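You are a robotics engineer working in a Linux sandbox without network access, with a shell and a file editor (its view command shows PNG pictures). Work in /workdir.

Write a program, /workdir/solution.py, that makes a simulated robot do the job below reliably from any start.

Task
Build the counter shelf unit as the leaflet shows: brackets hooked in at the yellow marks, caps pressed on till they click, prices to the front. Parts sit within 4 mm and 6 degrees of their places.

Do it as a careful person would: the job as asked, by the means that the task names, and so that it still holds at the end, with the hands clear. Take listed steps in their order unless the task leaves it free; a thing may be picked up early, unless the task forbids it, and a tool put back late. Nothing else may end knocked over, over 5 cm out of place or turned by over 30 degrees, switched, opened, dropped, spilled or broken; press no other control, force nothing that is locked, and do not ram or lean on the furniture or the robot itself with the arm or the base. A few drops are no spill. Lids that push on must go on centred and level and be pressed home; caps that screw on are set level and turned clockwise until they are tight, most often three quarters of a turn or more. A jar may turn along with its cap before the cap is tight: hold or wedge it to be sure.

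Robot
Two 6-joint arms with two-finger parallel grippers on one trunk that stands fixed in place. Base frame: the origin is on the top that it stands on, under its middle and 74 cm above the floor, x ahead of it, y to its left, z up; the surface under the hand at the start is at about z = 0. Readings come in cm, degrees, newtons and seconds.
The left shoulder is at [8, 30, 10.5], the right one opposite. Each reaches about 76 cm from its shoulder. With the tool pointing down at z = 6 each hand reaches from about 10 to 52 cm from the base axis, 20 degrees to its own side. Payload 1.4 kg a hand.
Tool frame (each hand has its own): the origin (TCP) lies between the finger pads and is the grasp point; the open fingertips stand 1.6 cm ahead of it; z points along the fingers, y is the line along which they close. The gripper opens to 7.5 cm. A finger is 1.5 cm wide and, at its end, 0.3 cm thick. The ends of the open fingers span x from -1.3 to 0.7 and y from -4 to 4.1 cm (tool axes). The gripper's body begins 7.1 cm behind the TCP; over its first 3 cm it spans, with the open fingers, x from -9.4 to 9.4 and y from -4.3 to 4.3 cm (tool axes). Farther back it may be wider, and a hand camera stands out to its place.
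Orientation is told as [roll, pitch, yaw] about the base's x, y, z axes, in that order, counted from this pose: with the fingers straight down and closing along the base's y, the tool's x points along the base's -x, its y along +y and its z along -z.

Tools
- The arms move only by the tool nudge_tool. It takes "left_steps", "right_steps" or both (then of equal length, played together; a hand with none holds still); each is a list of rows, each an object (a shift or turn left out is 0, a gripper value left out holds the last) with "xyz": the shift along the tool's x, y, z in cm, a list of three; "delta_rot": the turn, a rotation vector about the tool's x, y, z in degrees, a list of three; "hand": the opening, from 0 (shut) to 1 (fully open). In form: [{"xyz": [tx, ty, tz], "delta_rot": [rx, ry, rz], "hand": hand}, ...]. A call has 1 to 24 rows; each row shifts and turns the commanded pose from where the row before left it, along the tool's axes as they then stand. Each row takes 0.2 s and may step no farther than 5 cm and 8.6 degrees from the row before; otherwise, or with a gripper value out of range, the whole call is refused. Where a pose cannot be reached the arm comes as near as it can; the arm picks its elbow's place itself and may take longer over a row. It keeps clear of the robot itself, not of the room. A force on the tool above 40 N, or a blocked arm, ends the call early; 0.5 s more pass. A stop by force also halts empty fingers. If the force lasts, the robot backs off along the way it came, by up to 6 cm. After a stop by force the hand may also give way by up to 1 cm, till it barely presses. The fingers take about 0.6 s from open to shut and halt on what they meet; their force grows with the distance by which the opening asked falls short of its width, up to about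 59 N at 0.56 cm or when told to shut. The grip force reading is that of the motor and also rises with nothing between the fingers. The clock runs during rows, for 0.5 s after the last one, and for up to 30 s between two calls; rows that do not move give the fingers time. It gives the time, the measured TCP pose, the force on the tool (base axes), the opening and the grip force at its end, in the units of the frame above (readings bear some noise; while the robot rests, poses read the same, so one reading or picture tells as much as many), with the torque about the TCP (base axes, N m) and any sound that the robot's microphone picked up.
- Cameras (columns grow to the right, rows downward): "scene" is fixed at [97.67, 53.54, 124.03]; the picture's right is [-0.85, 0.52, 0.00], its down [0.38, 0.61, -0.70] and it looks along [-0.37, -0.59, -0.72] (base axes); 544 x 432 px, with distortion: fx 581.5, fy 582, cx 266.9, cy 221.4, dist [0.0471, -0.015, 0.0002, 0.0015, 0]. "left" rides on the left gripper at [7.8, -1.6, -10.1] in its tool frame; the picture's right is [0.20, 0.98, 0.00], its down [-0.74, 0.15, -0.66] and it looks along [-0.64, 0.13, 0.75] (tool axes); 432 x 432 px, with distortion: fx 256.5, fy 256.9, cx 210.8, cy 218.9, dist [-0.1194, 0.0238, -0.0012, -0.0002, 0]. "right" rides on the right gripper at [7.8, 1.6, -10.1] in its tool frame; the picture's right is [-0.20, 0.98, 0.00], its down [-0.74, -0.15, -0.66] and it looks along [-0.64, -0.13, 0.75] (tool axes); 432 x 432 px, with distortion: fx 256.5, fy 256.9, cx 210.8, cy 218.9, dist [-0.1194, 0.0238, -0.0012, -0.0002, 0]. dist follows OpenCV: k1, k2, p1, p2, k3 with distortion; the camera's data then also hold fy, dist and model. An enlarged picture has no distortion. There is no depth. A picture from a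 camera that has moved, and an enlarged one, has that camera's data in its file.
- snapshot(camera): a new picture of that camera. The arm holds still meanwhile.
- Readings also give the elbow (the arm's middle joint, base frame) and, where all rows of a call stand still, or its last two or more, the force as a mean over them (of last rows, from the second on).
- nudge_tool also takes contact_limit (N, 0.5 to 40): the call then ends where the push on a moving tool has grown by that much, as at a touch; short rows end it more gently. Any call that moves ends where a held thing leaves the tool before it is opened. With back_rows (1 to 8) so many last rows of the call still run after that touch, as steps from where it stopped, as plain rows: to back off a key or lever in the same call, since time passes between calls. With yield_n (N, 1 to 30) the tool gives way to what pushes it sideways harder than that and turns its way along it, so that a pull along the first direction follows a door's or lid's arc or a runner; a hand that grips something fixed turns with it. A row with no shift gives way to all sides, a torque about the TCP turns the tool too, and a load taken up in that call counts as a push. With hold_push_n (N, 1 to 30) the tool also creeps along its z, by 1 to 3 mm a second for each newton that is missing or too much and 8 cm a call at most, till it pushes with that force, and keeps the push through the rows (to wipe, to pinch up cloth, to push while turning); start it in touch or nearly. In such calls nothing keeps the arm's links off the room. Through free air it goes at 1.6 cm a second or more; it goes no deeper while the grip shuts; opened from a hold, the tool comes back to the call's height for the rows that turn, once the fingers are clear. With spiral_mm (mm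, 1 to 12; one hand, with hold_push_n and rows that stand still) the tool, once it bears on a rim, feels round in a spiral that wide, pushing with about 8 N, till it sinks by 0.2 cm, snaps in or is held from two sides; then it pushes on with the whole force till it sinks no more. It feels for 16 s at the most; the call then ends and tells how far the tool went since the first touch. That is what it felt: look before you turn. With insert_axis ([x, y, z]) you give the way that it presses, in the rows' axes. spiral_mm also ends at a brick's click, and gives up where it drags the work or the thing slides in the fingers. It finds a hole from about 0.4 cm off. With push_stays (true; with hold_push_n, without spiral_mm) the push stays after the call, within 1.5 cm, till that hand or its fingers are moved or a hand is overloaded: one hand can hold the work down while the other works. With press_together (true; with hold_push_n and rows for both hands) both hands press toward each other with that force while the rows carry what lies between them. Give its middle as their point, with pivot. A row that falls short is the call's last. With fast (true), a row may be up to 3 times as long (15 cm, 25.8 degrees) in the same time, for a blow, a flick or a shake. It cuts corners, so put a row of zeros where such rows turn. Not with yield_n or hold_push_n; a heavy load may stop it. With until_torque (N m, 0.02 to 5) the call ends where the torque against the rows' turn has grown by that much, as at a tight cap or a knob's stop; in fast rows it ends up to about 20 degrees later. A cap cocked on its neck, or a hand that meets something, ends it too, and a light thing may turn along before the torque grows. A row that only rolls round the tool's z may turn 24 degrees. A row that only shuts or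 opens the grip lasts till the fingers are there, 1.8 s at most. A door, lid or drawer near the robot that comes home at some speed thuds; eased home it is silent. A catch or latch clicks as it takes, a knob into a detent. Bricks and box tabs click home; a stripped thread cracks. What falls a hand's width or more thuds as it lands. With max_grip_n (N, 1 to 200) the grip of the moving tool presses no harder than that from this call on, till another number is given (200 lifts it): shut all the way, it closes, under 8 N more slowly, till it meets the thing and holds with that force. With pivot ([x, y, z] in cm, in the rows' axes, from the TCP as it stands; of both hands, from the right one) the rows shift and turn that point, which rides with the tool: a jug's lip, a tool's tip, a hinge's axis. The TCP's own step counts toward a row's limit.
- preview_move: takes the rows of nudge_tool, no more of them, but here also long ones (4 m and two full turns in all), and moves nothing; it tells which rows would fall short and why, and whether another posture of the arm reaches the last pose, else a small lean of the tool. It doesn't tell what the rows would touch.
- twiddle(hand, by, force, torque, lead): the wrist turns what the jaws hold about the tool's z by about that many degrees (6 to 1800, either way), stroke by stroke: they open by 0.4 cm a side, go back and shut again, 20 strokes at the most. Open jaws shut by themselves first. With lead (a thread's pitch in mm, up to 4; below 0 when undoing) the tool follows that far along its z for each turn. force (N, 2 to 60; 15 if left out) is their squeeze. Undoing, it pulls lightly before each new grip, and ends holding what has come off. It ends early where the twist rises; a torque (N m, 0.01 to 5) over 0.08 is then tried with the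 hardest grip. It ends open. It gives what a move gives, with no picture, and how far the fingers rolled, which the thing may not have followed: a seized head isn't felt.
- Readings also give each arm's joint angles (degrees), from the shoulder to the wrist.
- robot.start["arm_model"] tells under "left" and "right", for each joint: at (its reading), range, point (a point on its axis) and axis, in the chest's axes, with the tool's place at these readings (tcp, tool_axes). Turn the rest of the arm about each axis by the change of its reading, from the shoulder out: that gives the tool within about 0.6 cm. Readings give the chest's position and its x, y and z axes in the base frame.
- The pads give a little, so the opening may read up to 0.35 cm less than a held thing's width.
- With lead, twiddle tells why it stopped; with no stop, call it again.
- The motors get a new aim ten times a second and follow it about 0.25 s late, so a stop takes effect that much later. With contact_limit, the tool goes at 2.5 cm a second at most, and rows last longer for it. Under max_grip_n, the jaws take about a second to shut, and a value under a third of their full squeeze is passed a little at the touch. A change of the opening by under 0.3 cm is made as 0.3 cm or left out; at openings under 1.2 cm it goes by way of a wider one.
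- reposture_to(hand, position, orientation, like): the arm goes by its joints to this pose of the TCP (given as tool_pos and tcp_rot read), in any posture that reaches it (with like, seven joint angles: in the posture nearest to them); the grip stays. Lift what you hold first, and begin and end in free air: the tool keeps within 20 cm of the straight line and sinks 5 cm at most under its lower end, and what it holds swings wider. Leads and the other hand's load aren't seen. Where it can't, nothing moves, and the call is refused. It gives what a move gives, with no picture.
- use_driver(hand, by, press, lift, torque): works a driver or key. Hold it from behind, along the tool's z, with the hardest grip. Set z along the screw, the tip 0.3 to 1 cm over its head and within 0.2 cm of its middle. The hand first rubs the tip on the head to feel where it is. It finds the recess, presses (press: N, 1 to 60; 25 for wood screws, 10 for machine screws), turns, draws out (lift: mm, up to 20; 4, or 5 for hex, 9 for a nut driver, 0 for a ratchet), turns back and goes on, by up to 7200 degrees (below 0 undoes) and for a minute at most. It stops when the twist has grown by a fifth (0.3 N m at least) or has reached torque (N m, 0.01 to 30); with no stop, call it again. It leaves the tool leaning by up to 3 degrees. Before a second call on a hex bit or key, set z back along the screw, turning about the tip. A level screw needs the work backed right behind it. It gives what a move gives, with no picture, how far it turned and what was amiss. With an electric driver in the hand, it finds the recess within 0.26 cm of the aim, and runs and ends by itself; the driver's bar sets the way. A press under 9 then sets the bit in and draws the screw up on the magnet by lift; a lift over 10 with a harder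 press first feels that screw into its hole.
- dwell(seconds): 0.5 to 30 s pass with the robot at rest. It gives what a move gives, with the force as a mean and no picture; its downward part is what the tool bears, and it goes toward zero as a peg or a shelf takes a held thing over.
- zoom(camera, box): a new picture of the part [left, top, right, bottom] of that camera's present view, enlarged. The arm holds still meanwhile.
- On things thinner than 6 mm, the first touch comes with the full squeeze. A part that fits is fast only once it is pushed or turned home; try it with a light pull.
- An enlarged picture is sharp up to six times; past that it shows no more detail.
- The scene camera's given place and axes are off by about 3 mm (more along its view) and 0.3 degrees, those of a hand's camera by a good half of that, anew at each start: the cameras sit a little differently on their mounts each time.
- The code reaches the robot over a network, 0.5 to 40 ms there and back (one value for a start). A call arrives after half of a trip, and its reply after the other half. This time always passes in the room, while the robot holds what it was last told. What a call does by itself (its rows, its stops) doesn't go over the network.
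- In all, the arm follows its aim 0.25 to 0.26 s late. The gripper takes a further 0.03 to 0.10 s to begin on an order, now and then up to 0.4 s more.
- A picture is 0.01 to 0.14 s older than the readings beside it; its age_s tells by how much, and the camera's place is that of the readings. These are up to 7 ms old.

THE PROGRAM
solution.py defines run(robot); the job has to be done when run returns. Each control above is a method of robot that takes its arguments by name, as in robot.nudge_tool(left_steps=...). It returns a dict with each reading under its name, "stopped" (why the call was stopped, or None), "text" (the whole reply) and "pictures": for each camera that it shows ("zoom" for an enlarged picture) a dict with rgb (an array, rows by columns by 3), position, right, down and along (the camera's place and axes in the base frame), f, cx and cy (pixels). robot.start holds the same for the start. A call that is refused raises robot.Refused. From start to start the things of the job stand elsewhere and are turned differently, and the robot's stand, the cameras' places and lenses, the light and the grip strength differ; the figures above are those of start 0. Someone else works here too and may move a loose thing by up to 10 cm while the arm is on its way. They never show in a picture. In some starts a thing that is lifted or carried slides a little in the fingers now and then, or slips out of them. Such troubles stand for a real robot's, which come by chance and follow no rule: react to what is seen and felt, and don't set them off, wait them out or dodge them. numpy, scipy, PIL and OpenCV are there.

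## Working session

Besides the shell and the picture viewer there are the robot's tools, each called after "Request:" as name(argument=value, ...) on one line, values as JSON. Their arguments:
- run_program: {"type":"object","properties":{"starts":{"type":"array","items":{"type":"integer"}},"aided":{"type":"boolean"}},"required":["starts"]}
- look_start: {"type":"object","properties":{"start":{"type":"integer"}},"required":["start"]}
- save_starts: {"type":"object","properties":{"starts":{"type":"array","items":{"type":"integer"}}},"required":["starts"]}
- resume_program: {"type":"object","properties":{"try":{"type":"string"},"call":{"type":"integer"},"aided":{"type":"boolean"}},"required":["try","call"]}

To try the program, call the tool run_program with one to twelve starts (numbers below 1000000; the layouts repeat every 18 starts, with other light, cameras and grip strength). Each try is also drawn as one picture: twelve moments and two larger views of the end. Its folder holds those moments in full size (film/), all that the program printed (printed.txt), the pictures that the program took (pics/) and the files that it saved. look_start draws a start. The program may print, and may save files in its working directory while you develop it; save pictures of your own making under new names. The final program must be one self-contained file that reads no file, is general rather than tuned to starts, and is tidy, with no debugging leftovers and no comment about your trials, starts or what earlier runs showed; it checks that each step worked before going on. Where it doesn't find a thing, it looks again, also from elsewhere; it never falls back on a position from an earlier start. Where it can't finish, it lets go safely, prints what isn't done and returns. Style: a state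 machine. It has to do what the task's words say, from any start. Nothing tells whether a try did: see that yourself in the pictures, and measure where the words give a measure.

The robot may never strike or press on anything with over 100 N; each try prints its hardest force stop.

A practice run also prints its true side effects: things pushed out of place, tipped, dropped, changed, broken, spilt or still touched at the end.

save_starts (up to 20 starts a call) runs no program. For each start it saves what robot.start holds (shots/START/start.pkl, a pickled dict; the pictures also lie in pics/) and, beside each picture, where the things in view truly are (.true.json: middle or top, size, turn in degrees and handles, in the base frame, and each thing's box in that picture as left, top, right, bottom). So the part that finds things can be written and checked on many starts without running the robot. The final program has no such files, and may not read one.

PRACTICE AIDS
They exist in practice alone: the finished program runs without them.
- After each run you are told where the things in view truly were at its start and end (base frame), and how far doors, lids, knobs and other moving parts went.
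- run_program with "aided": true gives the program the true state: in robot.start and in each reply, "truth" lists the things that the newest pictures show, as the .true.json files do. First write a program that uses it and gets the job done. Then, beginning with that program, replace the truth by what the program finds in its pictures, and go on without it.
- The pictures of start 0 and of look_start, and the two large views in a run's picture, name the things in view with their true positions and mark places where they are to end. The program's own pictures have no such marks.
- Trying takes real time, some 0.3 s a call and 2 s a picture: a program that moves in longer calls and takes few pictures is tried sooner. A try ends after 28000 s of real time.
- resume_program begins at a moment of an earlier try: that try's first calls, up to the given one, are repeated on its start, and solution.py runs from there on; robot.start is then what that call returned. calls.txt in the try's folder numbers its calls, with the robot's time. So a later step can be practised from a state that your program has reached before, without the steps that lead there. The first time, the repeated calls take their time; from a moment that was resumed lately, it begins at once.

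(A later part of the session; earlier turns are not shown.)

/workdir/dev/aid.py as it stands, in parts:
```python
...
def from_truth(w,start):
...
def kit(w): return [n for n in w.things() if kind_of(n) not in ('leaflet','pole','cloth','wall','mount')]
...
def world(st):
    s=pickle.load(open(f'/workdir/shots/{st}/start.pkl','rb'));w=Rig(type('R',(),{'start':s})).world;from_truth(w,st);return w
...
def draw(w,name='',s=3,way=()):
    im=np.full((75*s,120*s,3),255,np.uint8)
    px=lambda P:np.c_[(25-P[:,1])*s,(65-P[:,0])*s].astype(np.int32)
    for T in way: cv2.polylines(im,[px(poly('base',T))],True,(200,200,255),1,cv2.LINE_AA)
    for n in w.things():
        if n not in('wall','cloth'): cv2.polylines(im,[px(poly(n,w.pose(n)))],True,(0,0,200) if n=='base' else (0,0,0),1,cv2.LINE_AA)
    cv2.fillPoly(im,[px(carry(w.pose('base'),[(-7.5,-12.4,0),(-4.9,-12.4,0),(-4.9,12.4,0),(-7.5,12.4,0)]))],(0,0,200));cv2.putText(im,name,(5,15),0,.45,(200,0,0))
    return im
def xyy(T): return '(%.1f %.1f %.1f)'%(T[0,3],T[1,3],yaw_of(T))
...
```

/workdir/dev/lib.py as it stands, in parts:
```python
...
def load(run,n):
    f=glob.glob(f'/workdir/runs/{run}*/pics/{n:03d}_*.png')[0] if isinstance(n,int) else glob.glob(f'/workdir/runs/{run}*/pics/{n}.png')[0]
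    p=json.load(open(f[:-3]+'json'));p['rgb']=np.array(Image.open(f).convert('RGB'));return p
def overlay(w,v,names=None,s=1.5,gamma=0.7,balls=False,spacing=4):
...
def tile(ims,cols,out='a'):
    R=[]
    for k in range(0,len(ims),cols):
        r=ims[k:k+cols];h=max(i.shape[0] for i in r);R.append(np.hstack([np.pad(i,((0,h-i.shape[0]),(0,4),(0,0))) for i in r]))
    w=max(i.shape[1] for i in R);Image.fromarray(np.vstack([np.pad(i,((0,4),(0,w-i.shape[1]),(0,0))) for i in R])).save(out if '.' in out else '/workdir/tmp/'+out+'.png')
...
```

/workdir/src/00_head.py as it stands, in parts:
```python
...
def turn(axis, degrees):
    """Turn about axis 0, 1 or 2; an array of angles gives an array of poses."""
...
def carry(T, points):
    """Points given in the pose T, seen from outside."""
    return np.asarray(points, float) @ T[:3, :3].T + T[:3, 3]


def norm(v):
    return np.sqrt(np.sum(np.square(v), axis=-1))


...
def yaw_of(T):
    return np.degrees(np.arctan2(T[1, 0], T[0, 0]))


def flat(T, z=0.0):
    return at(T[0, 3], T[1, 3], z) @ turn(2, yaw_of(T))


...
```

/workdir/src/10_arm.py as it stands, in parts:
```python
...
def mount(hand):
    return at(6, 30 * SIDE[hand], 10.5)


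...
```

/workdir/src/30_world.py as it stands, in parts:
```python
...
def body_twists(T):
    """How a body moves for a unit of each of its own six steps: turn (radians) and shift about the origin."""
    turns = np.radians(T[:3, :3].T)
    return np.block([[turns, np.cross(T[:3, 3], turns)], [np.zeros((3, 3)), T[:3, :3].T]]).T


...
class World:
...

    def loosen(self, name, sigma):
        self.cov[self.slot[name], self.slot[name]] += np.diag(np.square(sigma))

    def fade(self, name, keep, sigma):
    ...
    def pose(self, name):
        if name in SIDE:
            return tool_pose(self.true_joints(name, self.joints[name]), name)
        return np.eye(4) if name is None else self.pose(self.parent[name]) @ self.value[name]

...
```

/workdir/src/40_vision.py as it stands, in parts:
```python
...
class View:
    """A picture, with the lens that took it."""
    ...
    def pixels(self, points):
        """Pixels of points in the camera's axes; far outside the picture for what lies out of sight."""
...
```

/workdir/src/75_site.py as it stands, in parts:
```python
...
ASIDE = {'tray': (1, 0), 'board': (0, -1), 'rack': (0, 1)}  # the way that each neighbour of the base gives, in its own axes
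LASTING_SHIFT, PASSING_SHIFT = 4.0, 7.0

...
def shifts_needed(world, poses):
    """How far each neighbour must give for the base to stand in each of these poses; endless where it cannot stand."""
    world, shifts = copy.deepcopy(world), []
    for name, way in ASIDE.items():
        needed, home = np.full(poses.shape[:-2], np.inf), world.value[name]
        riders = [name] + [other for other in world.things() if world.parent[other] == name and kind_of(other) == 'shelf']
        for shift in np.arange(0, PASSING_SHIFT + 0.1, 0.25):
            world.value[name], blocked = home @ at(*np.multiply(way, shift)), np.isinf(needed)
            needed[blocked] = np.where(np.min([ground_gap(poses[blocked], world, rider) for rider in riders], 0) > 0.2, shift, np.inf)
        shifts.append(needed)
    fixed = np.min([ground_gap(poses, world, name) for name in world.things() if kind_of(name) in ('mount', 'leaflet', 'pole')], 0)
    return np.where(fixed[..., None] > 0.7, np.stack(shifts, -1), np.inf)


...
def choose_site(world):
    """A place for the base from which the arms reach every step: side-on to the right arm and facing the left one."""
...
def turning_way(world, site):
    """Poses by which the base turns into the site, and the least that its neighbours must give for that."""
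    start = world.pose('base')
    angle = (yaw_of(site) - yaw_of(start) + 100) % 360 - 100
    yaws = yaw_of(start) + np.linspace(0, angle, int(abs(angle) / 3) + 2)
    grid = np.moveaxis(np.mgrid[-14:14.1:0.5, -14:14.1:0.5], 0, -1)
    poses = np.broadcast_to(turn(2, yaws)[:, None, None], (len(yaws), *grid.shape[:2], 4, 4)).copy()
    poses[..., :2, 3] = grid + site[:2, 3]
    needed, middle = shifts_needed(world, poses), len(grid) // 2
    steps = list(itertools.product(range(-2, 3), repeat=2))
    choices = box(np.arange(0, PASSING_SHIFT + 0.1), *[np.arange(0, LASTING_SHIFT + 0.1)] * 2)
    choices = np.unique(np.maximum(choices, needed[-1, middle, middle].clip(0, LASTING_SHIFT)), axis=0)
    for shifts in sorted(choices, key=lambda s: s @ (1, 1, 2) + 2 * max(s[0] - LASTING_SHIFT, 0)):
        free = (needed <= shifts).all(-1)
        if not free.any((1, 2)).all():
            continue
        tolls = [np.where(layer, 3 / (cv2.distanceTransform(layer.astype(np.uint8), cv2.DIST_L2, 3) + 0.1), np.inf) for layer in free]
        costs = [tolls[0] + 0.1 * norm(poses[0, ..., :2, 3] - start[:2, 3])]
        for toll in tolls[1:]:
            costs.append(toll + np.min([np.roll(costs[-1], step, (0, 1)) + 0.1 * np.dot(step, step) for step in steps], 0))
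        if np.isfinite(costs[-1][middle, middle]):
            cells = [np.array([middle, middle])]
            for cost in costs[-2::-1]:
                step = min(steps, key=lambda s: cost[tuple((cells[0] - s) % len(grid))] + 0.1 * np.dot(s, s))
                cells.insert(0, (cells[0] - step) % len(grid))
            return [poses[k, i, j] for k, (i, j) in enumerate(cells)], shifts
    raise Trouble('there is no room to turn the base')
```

```bash
cd /workdir && cat dev/lib.py dev/aid.py; cat solution.py; cat mont.py
```

```text
import os
os.environ.setdefault('OMP_NUM_THREADS','1');os.environ.setdefault('OPENBLAS_NUM_THREADS','1')
import glob,json,pickle,time
for _f in sorted(glob.glob('/workdir/src/*.py')):
    exec(compile(open(_f).read(),_f,'exec'))
    if _f.endswith('20_shape.py') and not os.path.exists('/workdir/src/25_parts.py'): exec(compile(open('/workdir/dev/cad.py').read(),'/workdir/dev/cad.py','exec'))
from PIL import Image
np.set_printoptions(precision=2,suppress=True,linewidth=170)
def campose(p): return axes_pose(p['position'],p['right'],p['down'],p['along'])
def load(run,n):
    f=glob.glob(f'/workdir/runs/{run}*/pics/{n:03d}_*.png')[0] if isinstance(n,int) else glob.glob(f'/workdir/runs/{run}*/pics/{n}.png')[0]
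    p=json.load(open(f[:-3]+'json'));p['rgb']=np.array(Image.open(f).convert('RGB'));return p
def overlay(w,v,names=None,s=1.5,gamma=0.7,balls=False,spacing=4):
    im=cv2.resize((255*(v.rgb/255.)**gamma).astype(np.uint8),None,fx=s,fy=s,interpolation=cv2.INTER_CUBIC)
    o=Outline(w,v,names or w.things(),spacing)
    if len(o.points):
        pl,we=v.steps_across(o.pixels,o.normals,4);ok=(we*np.exp(-.5*(pl/o.blur[:,None])**2)).max(1)>0.15
        for p,k in zip(o.pixels,ok): cv2.circle(im,tuple(((p+.5)*s*16-8).astype(int).tolist()),12,(0,255,0) if k else (255,0,0),-1,cv2.LINE_AA,4)
    if balls:
        for h in w.joints:
            c,r=place_balls(arm_balls(h,w.opening[h]),link_poses(w.true_joints(h,w.joints[h]),h));c=carry(inv(w.pose(v.camera)),c)
            for x,rr in zip(c,r):
                if x[2]>rr+2:
                    a=unit(np.cross(x,(0,1,0.)));b=unit(np.cross(x,a));t=np.linspace(0,6.283,24)[:,None]
                    cv2.polylines(im,[(v.pixels(x+rr*(a*np.cos(t)+b*np.sin(t)))*s).astype(np.int32)],True,(255,255,0),1,cv2.LINE_AA)
    return im
def tile(ims,cols,out='a'):
    R=[]
    for k in range(0,len(ims),cols):
        r=ims[k:k+cols];h=max(i.shape[0] for i in r);R.append(np.hstack([np.pad(i,((0,h-i.shape[0]),(0,4),(0,0))) for i in r]))
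    w=max(i.shape[1] for i in R);Image.fromarray(np.vstack([np.pad(i,((0,4),(0,w-i.shape[1]),(0,0))) for i in R])).save(out if '.' in out else '/workdir/tmp/'+out+'.png')
def short(res): return ' '.join('%s:%d/%.2f'%(k.replace(' ',''),*v) for k,v in res.items() if v[0])
# development only: a world from the true places
from lib import *
KIND={'shelf unit base':'base','slotted upright':'upright','back panel':'panel','shelf bracket':'bracket','small shelf':'shelf','price rail':'rail','post cap':'cap'}
def truth_things(start):
    out=[]
    for c in ('scene','left','right'):
        for t in json.load(open(f'/workdir/shots/{start%18}/pics/000_{c}.true.json'))['things']:
            if t['name'] in KIND and not any(u['centre']==t['centre'] for u in out): out.append(t)
    return out
def from_truth(w,start):
    T={}
    for t in truth_things(start): T.setdefault(KIND[t['name']],[]).append(at(*t['centre'][:2])@turn(2,t['yaw']-90))
    for k in T: T[k].sort(key=lambda M:-M[1,3])
    w.put('base',T['base'][0],spread(0,.3,.05,0))
    w.put('rack',T['panel'][-1]@turn(2,-90)@at(0,9),spread(0,.3,.1,0))
    w.put('tray',T['bracket'][-1]@at(-5,11.35),spread(0,.3,.1,0))
    for n,(par,H) in HOMES.items(): w.put(n,H,spread(1,.3,.05,.02),par)
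    w.put('board',T['shelf'][1]@turn(2,-90)@at(0,6.2) if abs(yaw_of(T['shelf'][1])-90)<4 else T['shelf'][0]@turn(2,-90)@at(0,-6.2),spread(0,1,.4,0))
    for k,M in enumerate(T['shelf']): w.put(f'shelf {k+1}',inv(w.pose('board'))@M@at(z=1.45),spread(0.2,1,.4,0.1),'board')
    for k,M in enumerate((T.get('cap',[])*2)[:2]): w.put(f'cap {k+1}',inv(w.pose('tray'))@M@at(z=.5),spread(0,0,.1,0),'tray')
    K=w.pose('rack')@at(-8.7,-26.6);K=at(*K[:2,3])
    for n,M in dict(leaflet=K@at(-9.5,-36),pole=at(),cloth=K@at(10,62),wall=K@at(-52),**{'mount '+h:flat(mount(h)) for h in SIDE}).items(): w.put(n,M,np.zeros(6))
def kit(w): return [n for n in w.things() if kind_of(n) not in ('leaflet','pole','cloth','wall','mount')]
def lookq(rig,h,space,tgt,dist,rng,n=3000,margin=7,clear=4):
    d=unit(rng.normal(size=(n,3)));d[:,2]=np.abs(d[:,2]);eye=tgt+d*dist
    x=unit(np.cross(d,rng.normal(size=(n,3))));T=np.tile(np.eye(4),(n,1,1));T[:,:3,0]=x;T[:,:3,2]=-d;T[:,:3,1]=np.cross(-d,x);T[:,:3,3]=eye
    q=posture(T@turn(0,-20)@inv(HAND_CAMERA[h]),h);q=q[joint_margin(q)>margin][:200]
    if len(q): q=q[space.clearance(q,clear)>=clear]
    return q
def which(robot):
    p=robot.start['pictures']['scene']['position']
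    return min(range(18),key=lambda s:norm(p-pickle.load(open(f'/workdir/shots/{s}/start.pkl','rb'))['pictures']['scene']['position']))
def world(st):
    s=pickle.load(open(f'/workdir/shots/{st}/start.pkl','rb'));w=Rig(type('R',(),{'start':s})).world;from_truth(w,st);return w
def poly(name,T):
    s=shape_of(name);return carry(T,[(s.low[0],s.low[1],0),(s.high[0],s.low[1],0),(s.high[0],s.high[1],0),(s.low[0],s.high[1],0)])[:,:2]
def draw(w,name='',s=3,way=()):
    im=np.full((75*s,120*s,3),255,np.uint8)
    px=lambda P:np.c_[(25-P[:,1])*s,(65-P[:,0])*s].astype(np.int32)
    for T in way: cv2.polylines(im,[px(poly('base',T))],True,(200,200,255),1,cv2.LINE_AA)
    for n in w.things():
        if n not in('wall','cloth'): cv2.polylines(im,[px(poly(n,w.pose(n)))],True,(0,0,200) if n=='base' else (0,0,0),1,cv2.LINE_AA)
    cv2.fillPoly(im,[px(carry(w.pose('base'),[(-7.5,-12.4,0),(-4.9,-12.4,0),(-4.9,12.4,0),(-7.5,12.4,0)]))],(0,0,200));cv2.putText(im,name,(5,15),0,.45,(200,0,0))
    return im
def xyy(T): return '(%.1f %.1f %.1f)'%(T[0,3],T[1,3],yaw_of(T))
def wrench(rig,h): return np.r_[rig.reply[h+'_contact_force'],rig.reply[h+'_ft_torque']]
import sys;sys.path.insert(0,'/workdir/dev')
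from aid import *
def run(robot):
    out=[]
    try: go(robot,out)
    finally: pickle.dump(out,open('g.pkl','wb'))
def go(robot,out):
    rig=Rig(robot);w=rig.world;rng=np.random.default_rng(0)
    for h in SIDE:
        rig.anchor(h,w.joints[h]+(0,-6,0,0,0,0));rig.follow(h,[np.array([0,-20,70,60,0,0.])])
    for p,(h,q0) in enumerate((('right',[0,-10,72,76,-24,-26]),('right',[0,-35,115,65,20,20]),('right',[0,20,60,78,0,0]),('left',[5,45,55,0,20,3]))):
        q0=np.array(q0,float);rig.follow(h,[q0]);T0=tool_pose(q0,h)
        D=np.array([.28,.3,.3,.35,.25,.35])+np.array([0,.09,.04,.1,.1,0])*np.abs(weight_torques(link_poses(q0,h)))
        for mode in range(5):
            last=q0
            for rep in range(11):
                q=posture(at(*unit(rng.normal(size=3)))@T0,h) if rep%2==0 else q0
                way=np.r_[np.linspace(last,q,7)[1:],[q]*3];s=np.sign(q-w.joints[h]);alt=np.r_[(-1)**np.arange(8),0][:,None]
                rig.play(h,way+[0,D*s*abs(alt),D*alt*.8,D*alt*(1,1,-1,1,-1,1),D*s*(alt>0)*1.1][mode])
                out.append((p,mode,h,q,s,w.joints[h].copy(),D));last=q
import sys
from PIL import Image, ImageDraw
def mont(files,out,cols=3,scale=1.0):
    ims=[Image.open(f).convert('RGB') for f in files]
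    w=int(max(i.width for i in ims)*scale);h=int(max(i.height for i in ims)*scale)
    rows=(len(ims)+cols-1)//cols
    W=Image.new('RGB',(w*cols,h*rows))
    d=ImageDraw.Draw(W)
    for k,i in enumerate(ims):
        if scale!=1: i=i.resize((int(i.width*scale),int(i.height*scale)),Image.LANCZOS)
        W.paste(i,(w*(k%cols),h*(k//cols)))
        d.text((w*(k%cols)+3,h*(k//cols)+3),files[k].split('/')[-1][:-4],fill=(255,0,0))
    W.save(out)
if __name__=='__main__':
    mont(sys.argv[4:],sys.argv[1],int(sys.argv[2]),float(sys.argv[3]))
```

```bash
cd /workdir && cat src/00_head* src/10_arm* src/20_shape*
```

```text
"""Builds the counter shelf unit: uprights, back panels, caps, then brackets, shelf and price rail twice."""
import copy
import itertools

import cv2
import numpy as np
from scipy.spatial import ConvexHull
from scipy.spatial.distance import cdist
from scipy.spatial.transform import Rotation

RNG = np.random.default_rng(1)


# ---------------------------------------------------------------- geometry (cm, degrees, 4 x 4 poses)

def at(x=0.0, y=0.0, z=0.0):
    T = np.eye(4)
    T[:3, 3] = x, y, z
    return T


def turn(axis, degrees):
    """Turn about axis 0, 1 or 2; an array of angles gives an array of poses."""
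    a = np.radians(degrees)
    i, j = (axis + 1) % 3, (axis + 2) % 3
    T = np.zeros(np.shape(a) + (4, 4))
    T[..., 3, 3] = T[..., axis, axis] = 1
    T[..., i, i] = T[..., j, j] = np.cos(a)
    T[..., j, i], T[..., i, j] = np.sin(a), -np.sin(a)
    return T


def screw(step):
    """The pose of a six-vector: rotation vector, then shift."""
    T = at(*step[3:])
    T[:3, :3] = cv2.Rodrigues(np.radians(np.array(step[:3], float)))[0]
    return T


def unscrew(T):
    return np.r_[Rotation.from_matrix(T[:3, :3]).as_rotvec(degrees=True), T[:3, 3]]


def inv(T):
    return np.linalg.inv(T)


def carry(T, points):
    """Points given in the pose T, seen from outside."""
    return np.asarray(points, float) @ T[:3, :3].T + T[:3, 3]


def norm(v):
    return np.sqrt(np.sum(np.square(v), axis=-1))


def unit(v):
    return v / np.maximum(norm(v), 1e-9)[..., None]


def yaw_of(T):
    return np.degrees(np.arctan2(T[1, 0], T[0, 0]))


def flat(T, z=0.0):
    return at(T[0, 3], T[1, 3], z) @ turn(2, yaw_of(T))


def between(A, B, share):
    return A @ screw(share * unscrew(inv(A) @ B))


def axes_pose(position, x, y, z):
    u, _, v = np.linalg.svd(np.array([x, y, z], float).T)
    T = at(*position)
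    T[:3, :3] = u @ v
    return T


DOWN = turn(1, 180)
UP = np.array([0, 0, 1.0])


# ---------------------------------------------------------------- the arms

SIDE = {'right': -1, 'left': 1}
OTHER = {'right': 'left', 'left': 'right'}
AXES = (2, 1, 1, 1, 0, 2)
LINKS = (at(), at(2), at(z=26.4), at(-6, 0, 24.5), at(z=7.4), at())
TCP = at(4.4, 0, 16.63)
LOW = np.array([-148, -88, 22, -88, -88, -118.0])
HIGH = np.array([148, 118, 175, 88, 88, 118.0])
MASSES = ((1, 1.3, (0, 0, 13)), (2, 0.95, (-5, 0, 12)), (3, 0.46, (-5, 0, 6)), (4, 0.37, (0, 0, 0)), (5, 0.7, (0, 0, 7)))
HAND_CAMERA = {hand: axes_pose((7.77, -1.61 * s, -10.1), (0.2029 * s, 0.9792, 0), (-0.7385, 0.153 * s, -0.6567),
                               (-0.643, 0.1332 * s, 0.7542)) for hand, s in SIDE.items()}


def mount(hand):
    return at(6, 30 * SIDE[hand], 10.5)


def link_poses(q, hand):
    """Poses of the six links and of the tool, for one posture or an array of them."""
    poses, T = [], mount(hand)
    for i in range(6):
        T = T @ LINKS[i] @ turn(AXES[i], q[..., i])
        poses.append(T)
    return poses + [T @ TCP]


def tool_pose(q, hand):
    return link_poses(q, hand)[6]


def posture(T, hand):
    """Joint angles for tool poses. What is too far away gets an elbow angle beyond its limit."""
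    wrist = (T @ inv(TCP))[..., :3, 3] - mount(hand)[:3, 3]
    swing = np.degrees(np.arctan2(wrist[..., 1], wrist[..., 0]))
    R = turn(2, -swing) @ T
    pitch = (np.arctan2(R[..., 0, 2], R[..., 2, 2]) + np.pi / 4) % (2 * np.pi) - np.pi / 4
    out = norm(wrist[..., :2]) - 2 - 7.4 * np.sin(pitch)
    up = wrist[..., 2] - 7.4 * np.cos(pitch)
    upper, fore = 26.4, np.hypot(6, 24.5)
    bend = np.arccos(np.clip((out ** 2 + up ** 2 - upper ** 2 - fore ** 2) / (2 * upper * fore), -1, 1))
    shoulder = np.arctan2(out, up) - np.arctan2(fore * np.sin(bend), upper + fore * np.cos(bend))
    elbow = bend + np.arctan2(6, 24.5)
    return np.degrees(np.stack([np.radians(swing), shoulder, elbow, pitch - shoulder - elbow,
                                np.arcsin(np.clip(-R[..., 1, 2], -1, 1)), np.arctan2(R[..., 1, 0], R[..., 1, 1])], -1))


def joint_margin(q):
    """Degrees left to the nearest joint limit; a wrist close to the first joint's axis counts as one."""
    a, b, c = np.moveaxis(np.radians(np.cumsum(q[..., 1:4], -1)), -1, 0)
    out = 2 + 26.4 * np.sin(a) + 24.5 * np.sin(b) - 6 * np.cos(b) + 7.4 * np.sin(c)
    return np.minimum(np.minimum(q - LOW, HIGH - q).min(-1), 3 * (out - 2.5))


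def joint_twists(poses):
    """How the tool moves for a degree of each joint: turn (radians) and shift about the origin, 6 x 6."""
    axes = np.array([poses[i][:3, AXES[i]] for i in range(6)])
    points = np.array([poses[i][:3, 3] for i in range(6)])
    return np.radians(np.c_[axes, np.cross(points, axes)].T)


def weight_torques(poses):
    """Torque of the arm's own weight about each joint, N m."""
    torques = np.zeros(6)
    for link, mass, centre in MASSES:
        x = carry(poses[link], centre)
        for i in range(link + 1):
            lever, axis = x - poses[i][:3, 3], poses[i][:3, AXES[i]]
            torques[i] += 0.0981 * mass * (lever[0] * axis[1] - lever[1] * axis[0])
    return torques


def beads(a, b, radius, count):
    return np.c_[np.linspace(a, b, count), np.full(count, radius)]


FINGER = np.r_[[(0.3, 0.15, 1.3, 0.35), (-0.25, 0.15, 1.3, 0.35), (0.3, 0.3, 0.5, 0.42), (-0.75, 0.3, 0.5, 0.42)],
               beads((0.2, 0.45, -0.5), (-1.4, 0.45, -0.5), 0.55, 3), beads((0, 0.7, -1.8), (-2.2, 0.7, -1.8), 0.75, 3),
               beads((-0.2, 1.1, -3.6), (-3.7, 1.1, -3.6), 1.05, 3), beads((-0.4, 1.5, -5.6), (-8.4, 1.5, -6.3), 1.25, 5)]


def arm_balls(hand, opening):
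    """Balls (centre, radius) that fill each link, and the gripper at this opening; the fingers' come last."""
    side = -SIDE[hand]
    gripper = [beads((-1, 0.3 * side, -11.7), (6.3, 1.3 * side, -11.2), 0.8, 7), [(8.4, 1.7 * side, -10.9, 1.55), (-8.6, 0, -9.6, 1.6)]]
    gripper += [beads((x, -3.4, -7.6), (x, 3.4, -7.6), 1.35, 4) for x in (-8.4, -5.7, -3, -0.4)]
    gripper += [(FINGER + (0, opening / 2, 0, 0)) * (1, s, 1, 1) for s in (-1, 1)]
    return {1: np.r_[[(0, 0, 0, 4.6)], beads((0, 0, 5), (0, 0, 21), 3.2, 7), beads((0, -1, 26.4), (0, 1, 26.4), 3.8, 2)],
            2: np.r_[beads((-3.5, 0, 0.5), (-6.5, 0, 1.5), 3.7, 2), beads((-6, 0, 5), (-6, 0, 20), 3.0, 7),
                     beads((-6, -1, 24.5), (-6, 1, 24.5), 3.4, 2)],
            3: np.r_[[(0, 0, 2.5, 3.3), (-3.5, 0, 3.5, 2.5)], beads((-4.5, 0, 7.4), (-7.2, 0, 7.4), 3.3, 2)],
            4: beads((0, 0, -0.5), (0, 0, 6), 3.1, 4),
            6: np.concatenate(gripper)}


def place_balls(balls, poses):
    """Centres and radii of the balls of all links, for one posture or an array of them."""
    centres = [b[:, :3] @ np.swapaxes(poses[k][..., :3, :3], -1, -2) + poses[k][..., None, :3, 3] for k, b in balls.items()]
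    return np.concatenate(centres, -2), np.concatenate([b[:, 3] for b in balls.values()])


# ---------------------------------------------------------------- shapes of things

def box(x, y, z):
    return np.array(list(itertools.product(x, y, z)), float)


def prism(outline, axis, span):
    """A convex outline drawn out along an axis."""
    return np.concatenate([np.insert(np.array(outline, float), axis, v, axis=1) for v in span])


def ring(radius, z, count=24):
    a = np.arange(count) * 2 * np.pi / count
    return np.c_[radius * np.cos(a), radius * np.sin(a), np.full(count, z)]


class Shape:
    """A union of convex solids, with points along its outer edges and round its painted marks."""
    STEP = 0.1

    def __init__(self, solids, marks=(), blocks=None):
        self.corners = np.concatenate(solids)
        self.low, self.high = self.corners.min(0), self.corners.max(0)
        self.middle = (self.low + self.high) / 2
        self.bounds = box(*zip(self.low, self.high))
        self.blocks = [(s.min(0), s.max(0)) for s in blocks or solids]
        self.planes = [np.unique(ConvexHull(s).equations.round(5), axis=0) for s in solids]
        edges = [edge for s, planes in zip(solids, self.planes) for edge in self.edges_of(s, planes)]
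        edges += [(a, b, face, face) for outline, face in marks for a, b in zip(outline, np.roll(outline, 1, 0))]
        rows = []
        for number, (a, b, first, second) in enumerate(edges):
            count = max(int(norm(b - a) / self.STEP), 1)
            k = np.arange(count)
            rows.append(np.c_[a + np.outer((k + 0.5) / count, b - a), np.tile(np.r_[unit(b - a), first, second, number], (count, 1)),
                              k - count // 2, (np.minimum(k, count - 1 - k) + 0.5) * norm(b - a) / count])
        rows = np.concatenate(rows)
        points, first, second = rows[:, :3], rows[:, 6:9], rows[:, 9:12]
        blunt = (first * second).sum(1)[:, None]
        buried = np.zeros(len(rows), bool)
        for face, other in ((first, second), (second, first)):
            buried |= self.contains(points + 0.03 * unit(other - blunt * face) - 0.002 * face)
        rows = rows[~buried | (blunt[:, 0] > 0.9999)]
        self.points, self.tangents, self.faces = rows[:, :3], rows[:, 3:6], rows[:, 6:12].reshape(-1, 2, 3)
        self.edge, self.rank, self.inset = rows[:, 12].astype(int), rows[:, 13].astype(int), rows[:, 14]
        blunt = (self.faces[:, 0] * self.faces[:, 1]).sum(1)
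        self.rounded = (blunt > 0.85) & (blunt < 0.9999)
        self.outward = unit(self.faces.sum(1))

    @staticmethod
    def edges_of(corners, planes):
        on = np.abs(corners @ planes[:, :3].T + planes[:, 3]) < 1e-3
        for i, j in zip(*np.nonzero(np.triu(on.astype(int) @ on.T, 1) == 2)):
            yield (corners[i], corners[j], *planes[on[i] & on[j], :3])

    def contains(self, points):
        return np.any([(points @ p[:, :3].T + p[:, 3]).max(1) < 1e-4 for p in self.planes], axis=0)

    def distance(self, points):
        """How far points lie outside the shape's blocks."""
        outs = [np.maximum(low - points, points - high) for low, high in self.blocks]
        return np.min([norm(out.clip(0)) + out.max(-1).clip(None, 0) for out in outs], axis=0)

    def hides(self, eye, points):
        """Which of the points this shape hides from the eye (all in the shape's own axes)."""
        rays = points - eye + 1e-9
        a, b = (self.low - eye) / rays, (self.high - eye) / rays
        near = np.flatnonzero(np.minimum(a, b).max(1).clip(0) < np.maximum(a, b).min(1).clip(None, 1))
        hidden = np.zeros(len(points), bool)
        for planes in self.planes:
            if not len(near):
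                break
            slope = rays[near] @ planes[:, :3].T + 1e-12
            t = -(planes[:, :3] @ eye + planes[:, 3]) / slope
            hit = np.where(slope < 0, t, 0).max(1) < np.where(slope > 0, t, 1).min(1)
            hidden[near[hit]] = True
            near = near[~hit]
        return hidden

    def facing(self, eye):
        """Edge points on the eye's side; of rounded surfaces, only those on the outline."""
        front = np.einsum('nkc,nc->nk', self.faces, eye - self.points) > 0
        return np.where(self.rounded, front[:, 0] != front[:, 1], front.any(1))
```

View /workdir/start0/pics/000_scene.png

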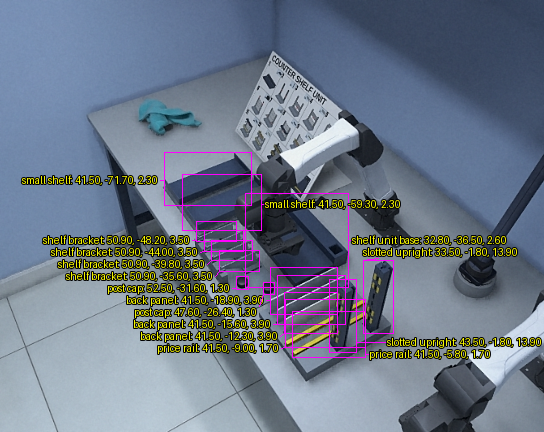

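```bash
cd /workdir && ls runs tmp | head -120; cat shots/0/pics/000_scene.true.json | head -c 2500
```

```text
runs:
002_start1
003_start3
004_start2
005_start2
006_start0
007_start12
008_start0
009_start2
009_start3
009_start5
009_start9
010_start5
011_start0
012_start0
013_start0
014_start0
015_start0
015_start13
015_start3

tmp:
a.png
b.png
c.png
d.png
sc0.png
sc1.png
sc2.png
w1.pkl
w3.pkl
w5.pkl
w6.pkl
w7.pkl
w8.pkl
{"time_s": 0.0, "things": [{"name": "shelf unit base", "centre": [32.8, -36.5, 2.6], "size": [27.0, 17.0, 5.1], "yaw": 90.0, "tilt": 0, "foot_top_z": [0.0, 5.1], "box": [245, 193, 348, 287]}, {"name": "slotted upright", "centre": [43.5, -1.8, 13.9], "size": [2.8, 2.6, 26.9], "yaw": 90.0, "tilt": 0, "foot_top_z": [0.4, 27.3], "box": [329, 279, 356, 352]}, {"name": "slotted upright", "centre": [33.5, -1.8, 13.9], "size": [2.8, 2.6, 26.9], "yaw": 90.0, "tilt": 0, "foot_top_z": [0.4, 27.3], "box": [363, 260, 393, 333]}, {"name": "back panel", "centre": [41.5, -18.9, 3.9], "size": [20.4, 0.3, 7.0], "yaw": 180.0, "tilt": 0, "foot_top_z": [0.4, 7.4], "box": [270, 267, 337, 314]}, {"name": "back panel", "centre": [41.5, -15.6, 3.9], "size": [20.4, 0.3, 7.0], "yaw": 180.0, "tilt": 0, "foot_top_z": [0.4, 7.4], "box": [277, 275, 345, 324]}, {"name": "back panel", "centre": [41.5, -12.3, 3.9], "size": [20.4, 0.3, 7.0], "yaw": 180.0, "tilt": 0, "foot_top_z": [0.4, 7.4], "box": [284, 292, 337, 333]}, {"name": "shelf bracket", "centre": [50.9, -48.2, 3.5], "size": [0.3, 12.1, 5.8], "yaw": 90.0, "tilt": 0, "foot_top_z": [0.6, 6.4], "box": [196, 221, 236, 241]}, {"name": "shelf bracket", "centre": [50.9, -44.0, 3.5], "size": [0.3, 12.1, 5.8], "yaw": 90.0, "tilt": 0, "foot_top_z": [0.6, 6.4], "box": [204, 230, 243, 251]}, {"name": "small shelf", "centre": [41.5, -71.7, 2.3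], "size": [24.8, 10.2, 3.3], "yaw": 180.0, "tilt": 0, "foot_top_z": [0.6, 3.9], "box": [164, 152, 251, 205]}, {"name": "price rail", "centre": [41.5, -9.0, 1.7], "size": [23.6, 1.0, 2.6], "yaw": -180.0, "tilt": 0, "foot_top_z": [0.4, 3.0], "box": [285, 299, 365, 347]}, {"name": "shelf bracket", "centre": [50.9, -39.8, 3.5], "size": [0.3, 12.1, 5.8], "yaw": 90.0, "tilt": 0, "foot_top_z": [0.6, 6.4], "box": [211, 240, 252, 260]}, {"name": "shelf bracket", "centre": [50.9, -35.6, 3.5], "size": [0.3, 12.1, 5.8], "yaw": 90.0, "tilt": 0, "foot_top_z": [0.6, 6.4], "box": [219, 250, 259, 271]}, {"name": "small shelf", "centre": [41.5, -59.3, 2.3], "size": [24.8, 10.2, 3.3], "yaw": -180.0, "tilt": 0, "foot_top_z": [0.6, 3.9], "box": [182, 174, 261, 230]}, {"name": "price rail", "centre": [41.5, -5.8, 1.7], "size": [23.6, 1.0, 2.6], "yaw": -180.0, "tilt": 0, "foot_top_z": [0.4, 3.0], "box": [292, 311, 365, 357]}, {"name": "post cap", "centre": [52.5, -31.6, 1.3], "size": [3.0, 3.0, 1.6], "yaw": 1.0, "tilt": 0, "foot_top_z": [0.5, 2.1], "box": [236, 276, 248, 289]}, {"name": "post cap", "centre": [47.6, -26.4, 1.3],
```

```bash
cd /workdir && python - <<'E'
import re
s=open('dev/aid.py').read()
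s=s.replace("def from_truth(w,start):","LEAF=[(-1.7,1.9,-1.6),(0,.7,-.5),(-3.3,-1.9,-.7),(1.4,-.5,-.1),(1,-.8,-1.1),(1.1,-1.8,-.2),(-1,2,-3.5),(-1.1,.3,1.2),(3.2,-.6,-1),(1.1,-1.6,1.4),(-2.5,2,-1.9),(-1.3,.6,.3),(-2.6,2.5,4),(-3.1,1.9,-6.7),(-1,-1.1,-2.6),(-1.6,2.9,2.5),(-3,.4,-.5),(-4.3,-1.9,-5.4)]\ndef from_truth(w,start):")
s=s.replace("leaflet=K@at(-9.5,-36),","leaflet=K@at(-9.5,-36)@at(*LEAF[start%18][:2])@turn(2,LEAF[start%18][2]),")
open('dev/aid.py','w').write(s)
E
cat > dev/t.py <<'E'
import sys
from aid import *
out={}
for st in map(int,sys.argv[2:]):
    w=world(st);t=time.process_time()
    try:
        site=choose_site(w);t1=time.process_time()
        way,sh=turning_way(w,site);t2=time.process_time()
    except Trouble as e:
        print(st,e);continue
    rel=inv(flat(mount('right')))@site
    print(st,xyy(w.pose('base')),'->',xyy(site),'r %.1f phi %.0f'%(norm(rel[:2,3]),yaw_of(rel)-np.degrees(np.arctan2(rel[1,3],rel[0,3]))),shifts_needed(w,site[None])[0],sh,'t %.0f %.0f'%(t1-t,t2-t1),flush=True)
    out[st]=(site,way,sh)
pickle.dump(out,open('/workdir/tmp/site%s.pkl'%sys.argv[1],'wb'))
E
cd dev; (timeout 550 python t.py a 0 1 2 3 4 5 6 7 8 > o0 2>&1 &) ; timeout 550 python t.py b 9 10 11 12 13 14 15 16 17 > o1 2>&1; sleep 5; cat o0 o1
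```

```text
0 (32.8 -36.5 0.0) -> (32.3 -36.1 87.0) r 27.0 phi 100 [2.25 0.   0.  ] [2.25 0.   0.  ] t 12 2
1 (25.8 -36.4 -91.0) -> (32.3 -36.1 87.0) r 27.0 phi 100 [2.5 0.  0. ] [2.5 0.  1. ] t 11 4
2 (27.8 -26.5 0.0) -> (28.2 -30.4 99.0) r 22.2 phi 100 [4. 0. 0.] [4. 0. 0.] t 12 2
3 (22.8 -41.5 0.0) -> (22.8 -46.8 74.0) r 23.7 phi 119 [4.   0.75 0.  ] [7. 3. 0.] t 2 2
4 (27.8 -31.5 0.0) -> (29.0 -30.4 89.0) r 23.0 phi 90 [4. 0. 0.] [4. 0. 0.] t 12 2
5 (22.8 -41.5 0.0) -> (25.7 -34.6 87.0) r 20.2 phi 100 [4. 0. 0.] [6. 4. 0.] t 6 2
6 there is no room to turn the base
7 (27.8 -31.5 0.0) -> (28.2 -31.9 95.0) r 22.2 phi 100 [4. 0. 0.] [4. 0. 0.] t 12 2
8 there is no room to turn the base
9 (27.8 -21.5 0.0) -> (28.1 -25.7 101.0) r 22.5 phi 90 [4. 0. 0.] [4. 0. 0.] t 8 2
10 (27.4 -31.0 2.0) -> (29.5 -33.7 91.0) r 23.8 phi 100 [4. 0. 0.] [4. 0. 0.] t 10 3
11 (27.8 -26.5 0.0) -> (28.6 -27.2 97.0) r 22.8 phi 90 [4. 0. 0.] [4. 0. 0.] t 9 2
12 there is no room to turn the base
13 (27.8 -36.5 0.0) -> (29.1 -35.3 87.0) r 23.8 phi 100 [4. 0. 0.] [4. 1. 0.] t 11 2
14 (27.8 -21.5 0.0) -> (29.3 -25.5 91.0) r 23.8 phi 80 [4. 0. 0.] [4. 0. 0.] t 9 2
15 (27.8 -26.5 0.0) -> (27.6 -27.3 107.0) r 21.7 phi 100 [4. 0. 0.] [4. 0. 0.] t 9 2
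16 (26.5 -31.3 -1.0) -> (28.2 -31.9 95.0) r 22.2 phi 100 [4. 0. 0.] [5. 0. 0.] t 9 2
17 (27.8 -36.5 0.0) -> (28.5 -36.9 83.0) r 23.5 phi 100 [4. 0. 0.] [4. 1. 0.] t 11 2
```

```bash
cd /workdir/dev && cat > t2.py <<'E'
from aid import *
S={**pickle.load(open('/workdir/tmp/sitea.pkl','rb')),**pickle.load(open('/workdir/tmp/siteb.pkl','rb'))}
ims=[]
for st in (0,1,2,3,5,6,8,12,9):
    w=world(st);way=()
    if st in S:
        site,way,sh=S[st];w.value['base']=site
        for (n,d),s in zip(ASIDE.items(),sh): w.value[n]=w.value[n]@at(*np.multiply(d,s))
    ims.append(draw(w,str(st),4,way[::3]))
tile(ims,3)
E
python t2.py
```

```text
(no output)
```

View /workdir/tmp/a.png

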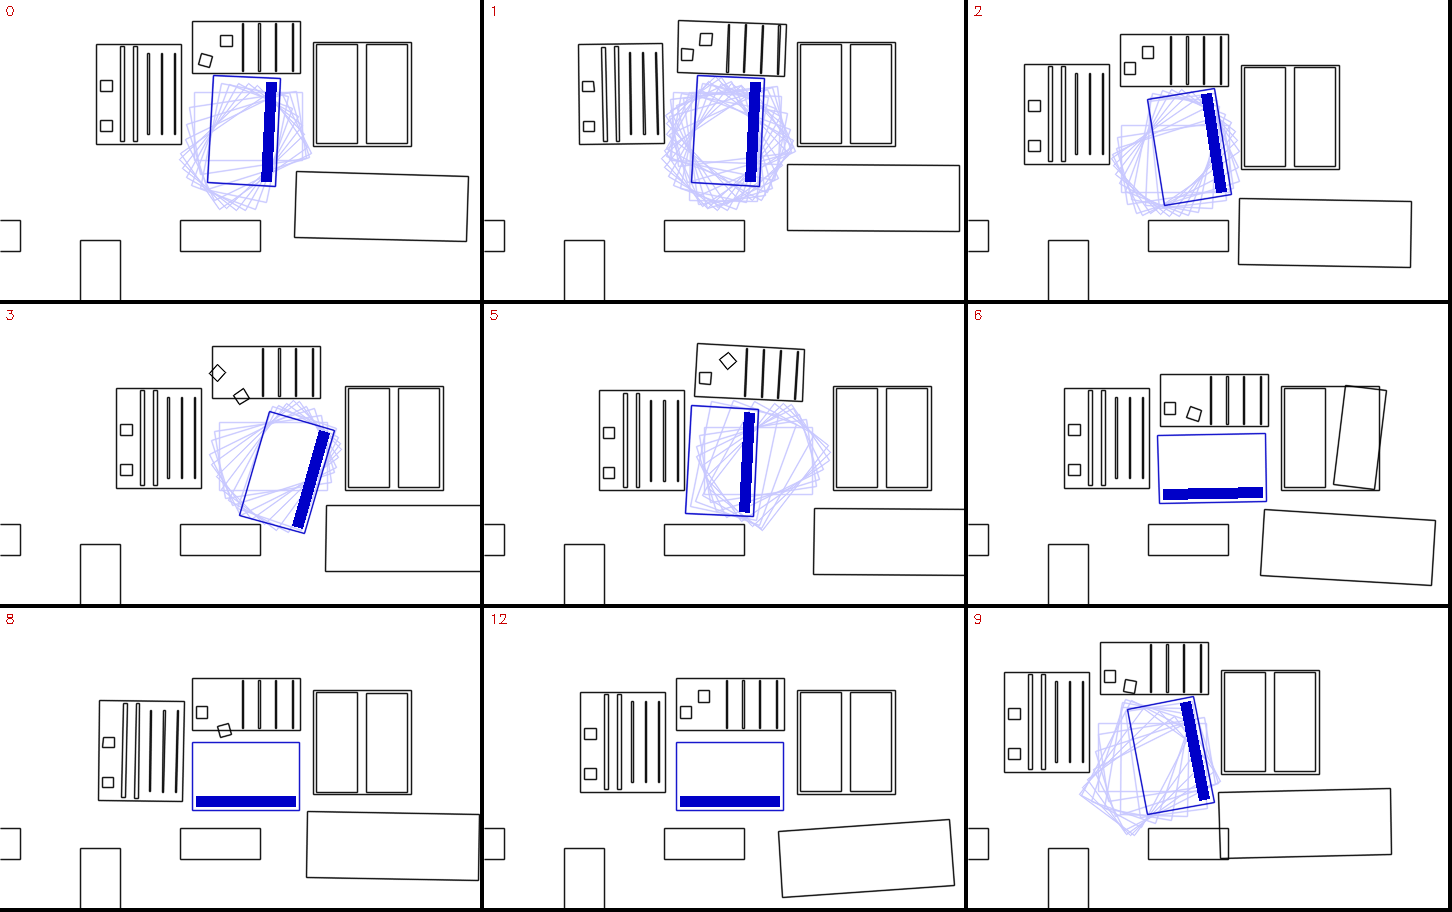

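```bash
cd /workdir && python - <<'E'
s=open('src/75_site.py').read()
s=s.replace("LASTING_SHIFT, PASSING_SHIFT = 4.0, 7.0","LASTING_SHIFT, PASSING_SHIFT = 4.0, 8.5")
s=s.replace("fixed[..., None] > 0.7","fixed[..., None] > 0.5").replace("0) > 0.2, shift","0) > 0.1, shift")
s=s.replace("box(np.arange(0, PASSING_SHIFT + 0.1), *","box(np.arange(0, PASSING_SHIFT + 0.1, 0.5), *")
open('src/75_site.py','w').write(s)
s=open('src/30_world.py').read()
s=s.replace('''    def loosen(self, name, sigma):
        self.cov[self.slot[name], self.slot[name]] += np.diag(np.square(sigma))
''','''    def loosen(self, name, sigma, about=None):
        """Add doubt, in the thing's own axes or in those of another pose."""
        root = np.diag(sigma) if about is None else np.linalg.solve(body_twists(self.pose(name)), body_twists(about) * sigma)
        self.cov[self.slot[name], self.slot[name]] += root @ root.T
''')
open('src/30_world.py','w').write(s)
E
cd dev; (timeout 550 python t.py c 6 8 > o0 2>&1 &) ; timeout 550 python t.py d 12 3 5 > o1 2>&1; sleep 3; cat o0 o1; head -c 1500 ../runs/013_start0/printed.txt; ls ../runs/013_start0; head -20 ../runs/013_start0/calls.txt
```

```text
6 (23.8 -36.1 1.0) -> (24.4 -37.1 89.0) r 19.8 phi 110 [4. 0. 0.] [8.5 0.  0. ] t 1 3
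8 (22.8 -36.5 0.0) -> (24.6 -40.3 90.0) r 21.2 phi 119 [4. 0. 0.] [8.5 1.  0. ] t 2 3
12 (22.8 -36.5 0.0) -> (24.6 -40.3 90.0) r 21.2 phi 119 [4. 0. 0.] [8.5 0.  0. ] t 3 3
3 (22.8 -41.5 0.0) -> (23.2 -44.9 78.0) r 22.7 phi 119 [4. 0. 0.] [6. 4. 0.] t 3 2
5 (22.8 -41.5 0.0) -> (25.7 -34.6 87.0) r 20.2 phi 100 [4. 0. 0.] [6.5 2.  0. ] t 8 2
Traceback (most recent call last):
  File "solution.py", line 13, in run
    if mode==2: rig.play(h,[q0+D*s*a for a in (2,-1.7,1.4,-1.2,1,-.8,.6,-.4,0)])
                ~~~~~~~~^^^^^^^^^^^^^^^^^^^^^^^^^^^^^^^^^^^^^^^^^^^^^^^^^^^^^^^^
  File "/workdir/src/60_motion.py", line 62, in play
    self.take(self.robot.nudge_tool(**{hand + '_steps': rows}, **options))
              ~~~~~~~~~~~~~~~~~~~~~^^^^^^^^^^^^^^^^^^^^^^^^^^^^^^^^^^^^^^
Refused: row 2 steps farther than a row can; nothing moved
calls.txt
film
film.png
pics
printed.txt
solution.py
1 0.8 s reposture_to
2 3.6 s nudge_tool
3 4.3 s reposture_to
4 7.3 s nudge_tool
5 9.0 s nudge_tool
6 11.9 s nudge_tool
7 14.8 s nudge_tool
8 18.3 s nudge_tool
9 20.4 s nudge_tool
10 23.8 s nudge_tool
11 27.3 s nudge_tool
12 30.8 s nudge_tool
13 33.7 s nudge_tool
14 34.8 s nudge_tool
15 35.7 s nudge_tool
16 36.8 s nudge_tool
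17 38.1 s nudge_tool
18 39.1 s nudge_tool
19 40.3 s nudge_tool
20 41.4 s nudge_tool
```

```bash
cd /workdir/dev && cat > t2.py <<'E'
from aid import *
ims=[]
for st in (6,8,12,3):
    w=world(st);s=pickle.load(open(f'/workdir/shots/{st}/start.pkl','rb'));v=View('scene camera',s['pictures']['scene'])
    fit(w,[v],kit(w))
    im=overlay(w,v,['tray'],2.5)
    for dx,c in ((11.56+4.3,(255,255,0)),(11.56+8.5,(255,0,255))):
        P=carry(w.pose('tray'),[(dx,y,0) for y in range(-40,41,4)])
        for p in v.pixels(carry(inv(w.pose(v.camera)),P)): cv2.circle(im,tuple(((p+.5)*2.5).astype(int).tolist()),1,c,-1)
    c=(v.pixels(carry(inv(w.pose(v.camera)),w.pose('tray')[:3,3]))*2.5).astype(int)
    ims.append(im[max(c[1]-200,0):c[1]+200,max(c[0]-300,0):c[0]+300])
tile(ims,2)
E
python t2.py
```

```text
(no output)
```

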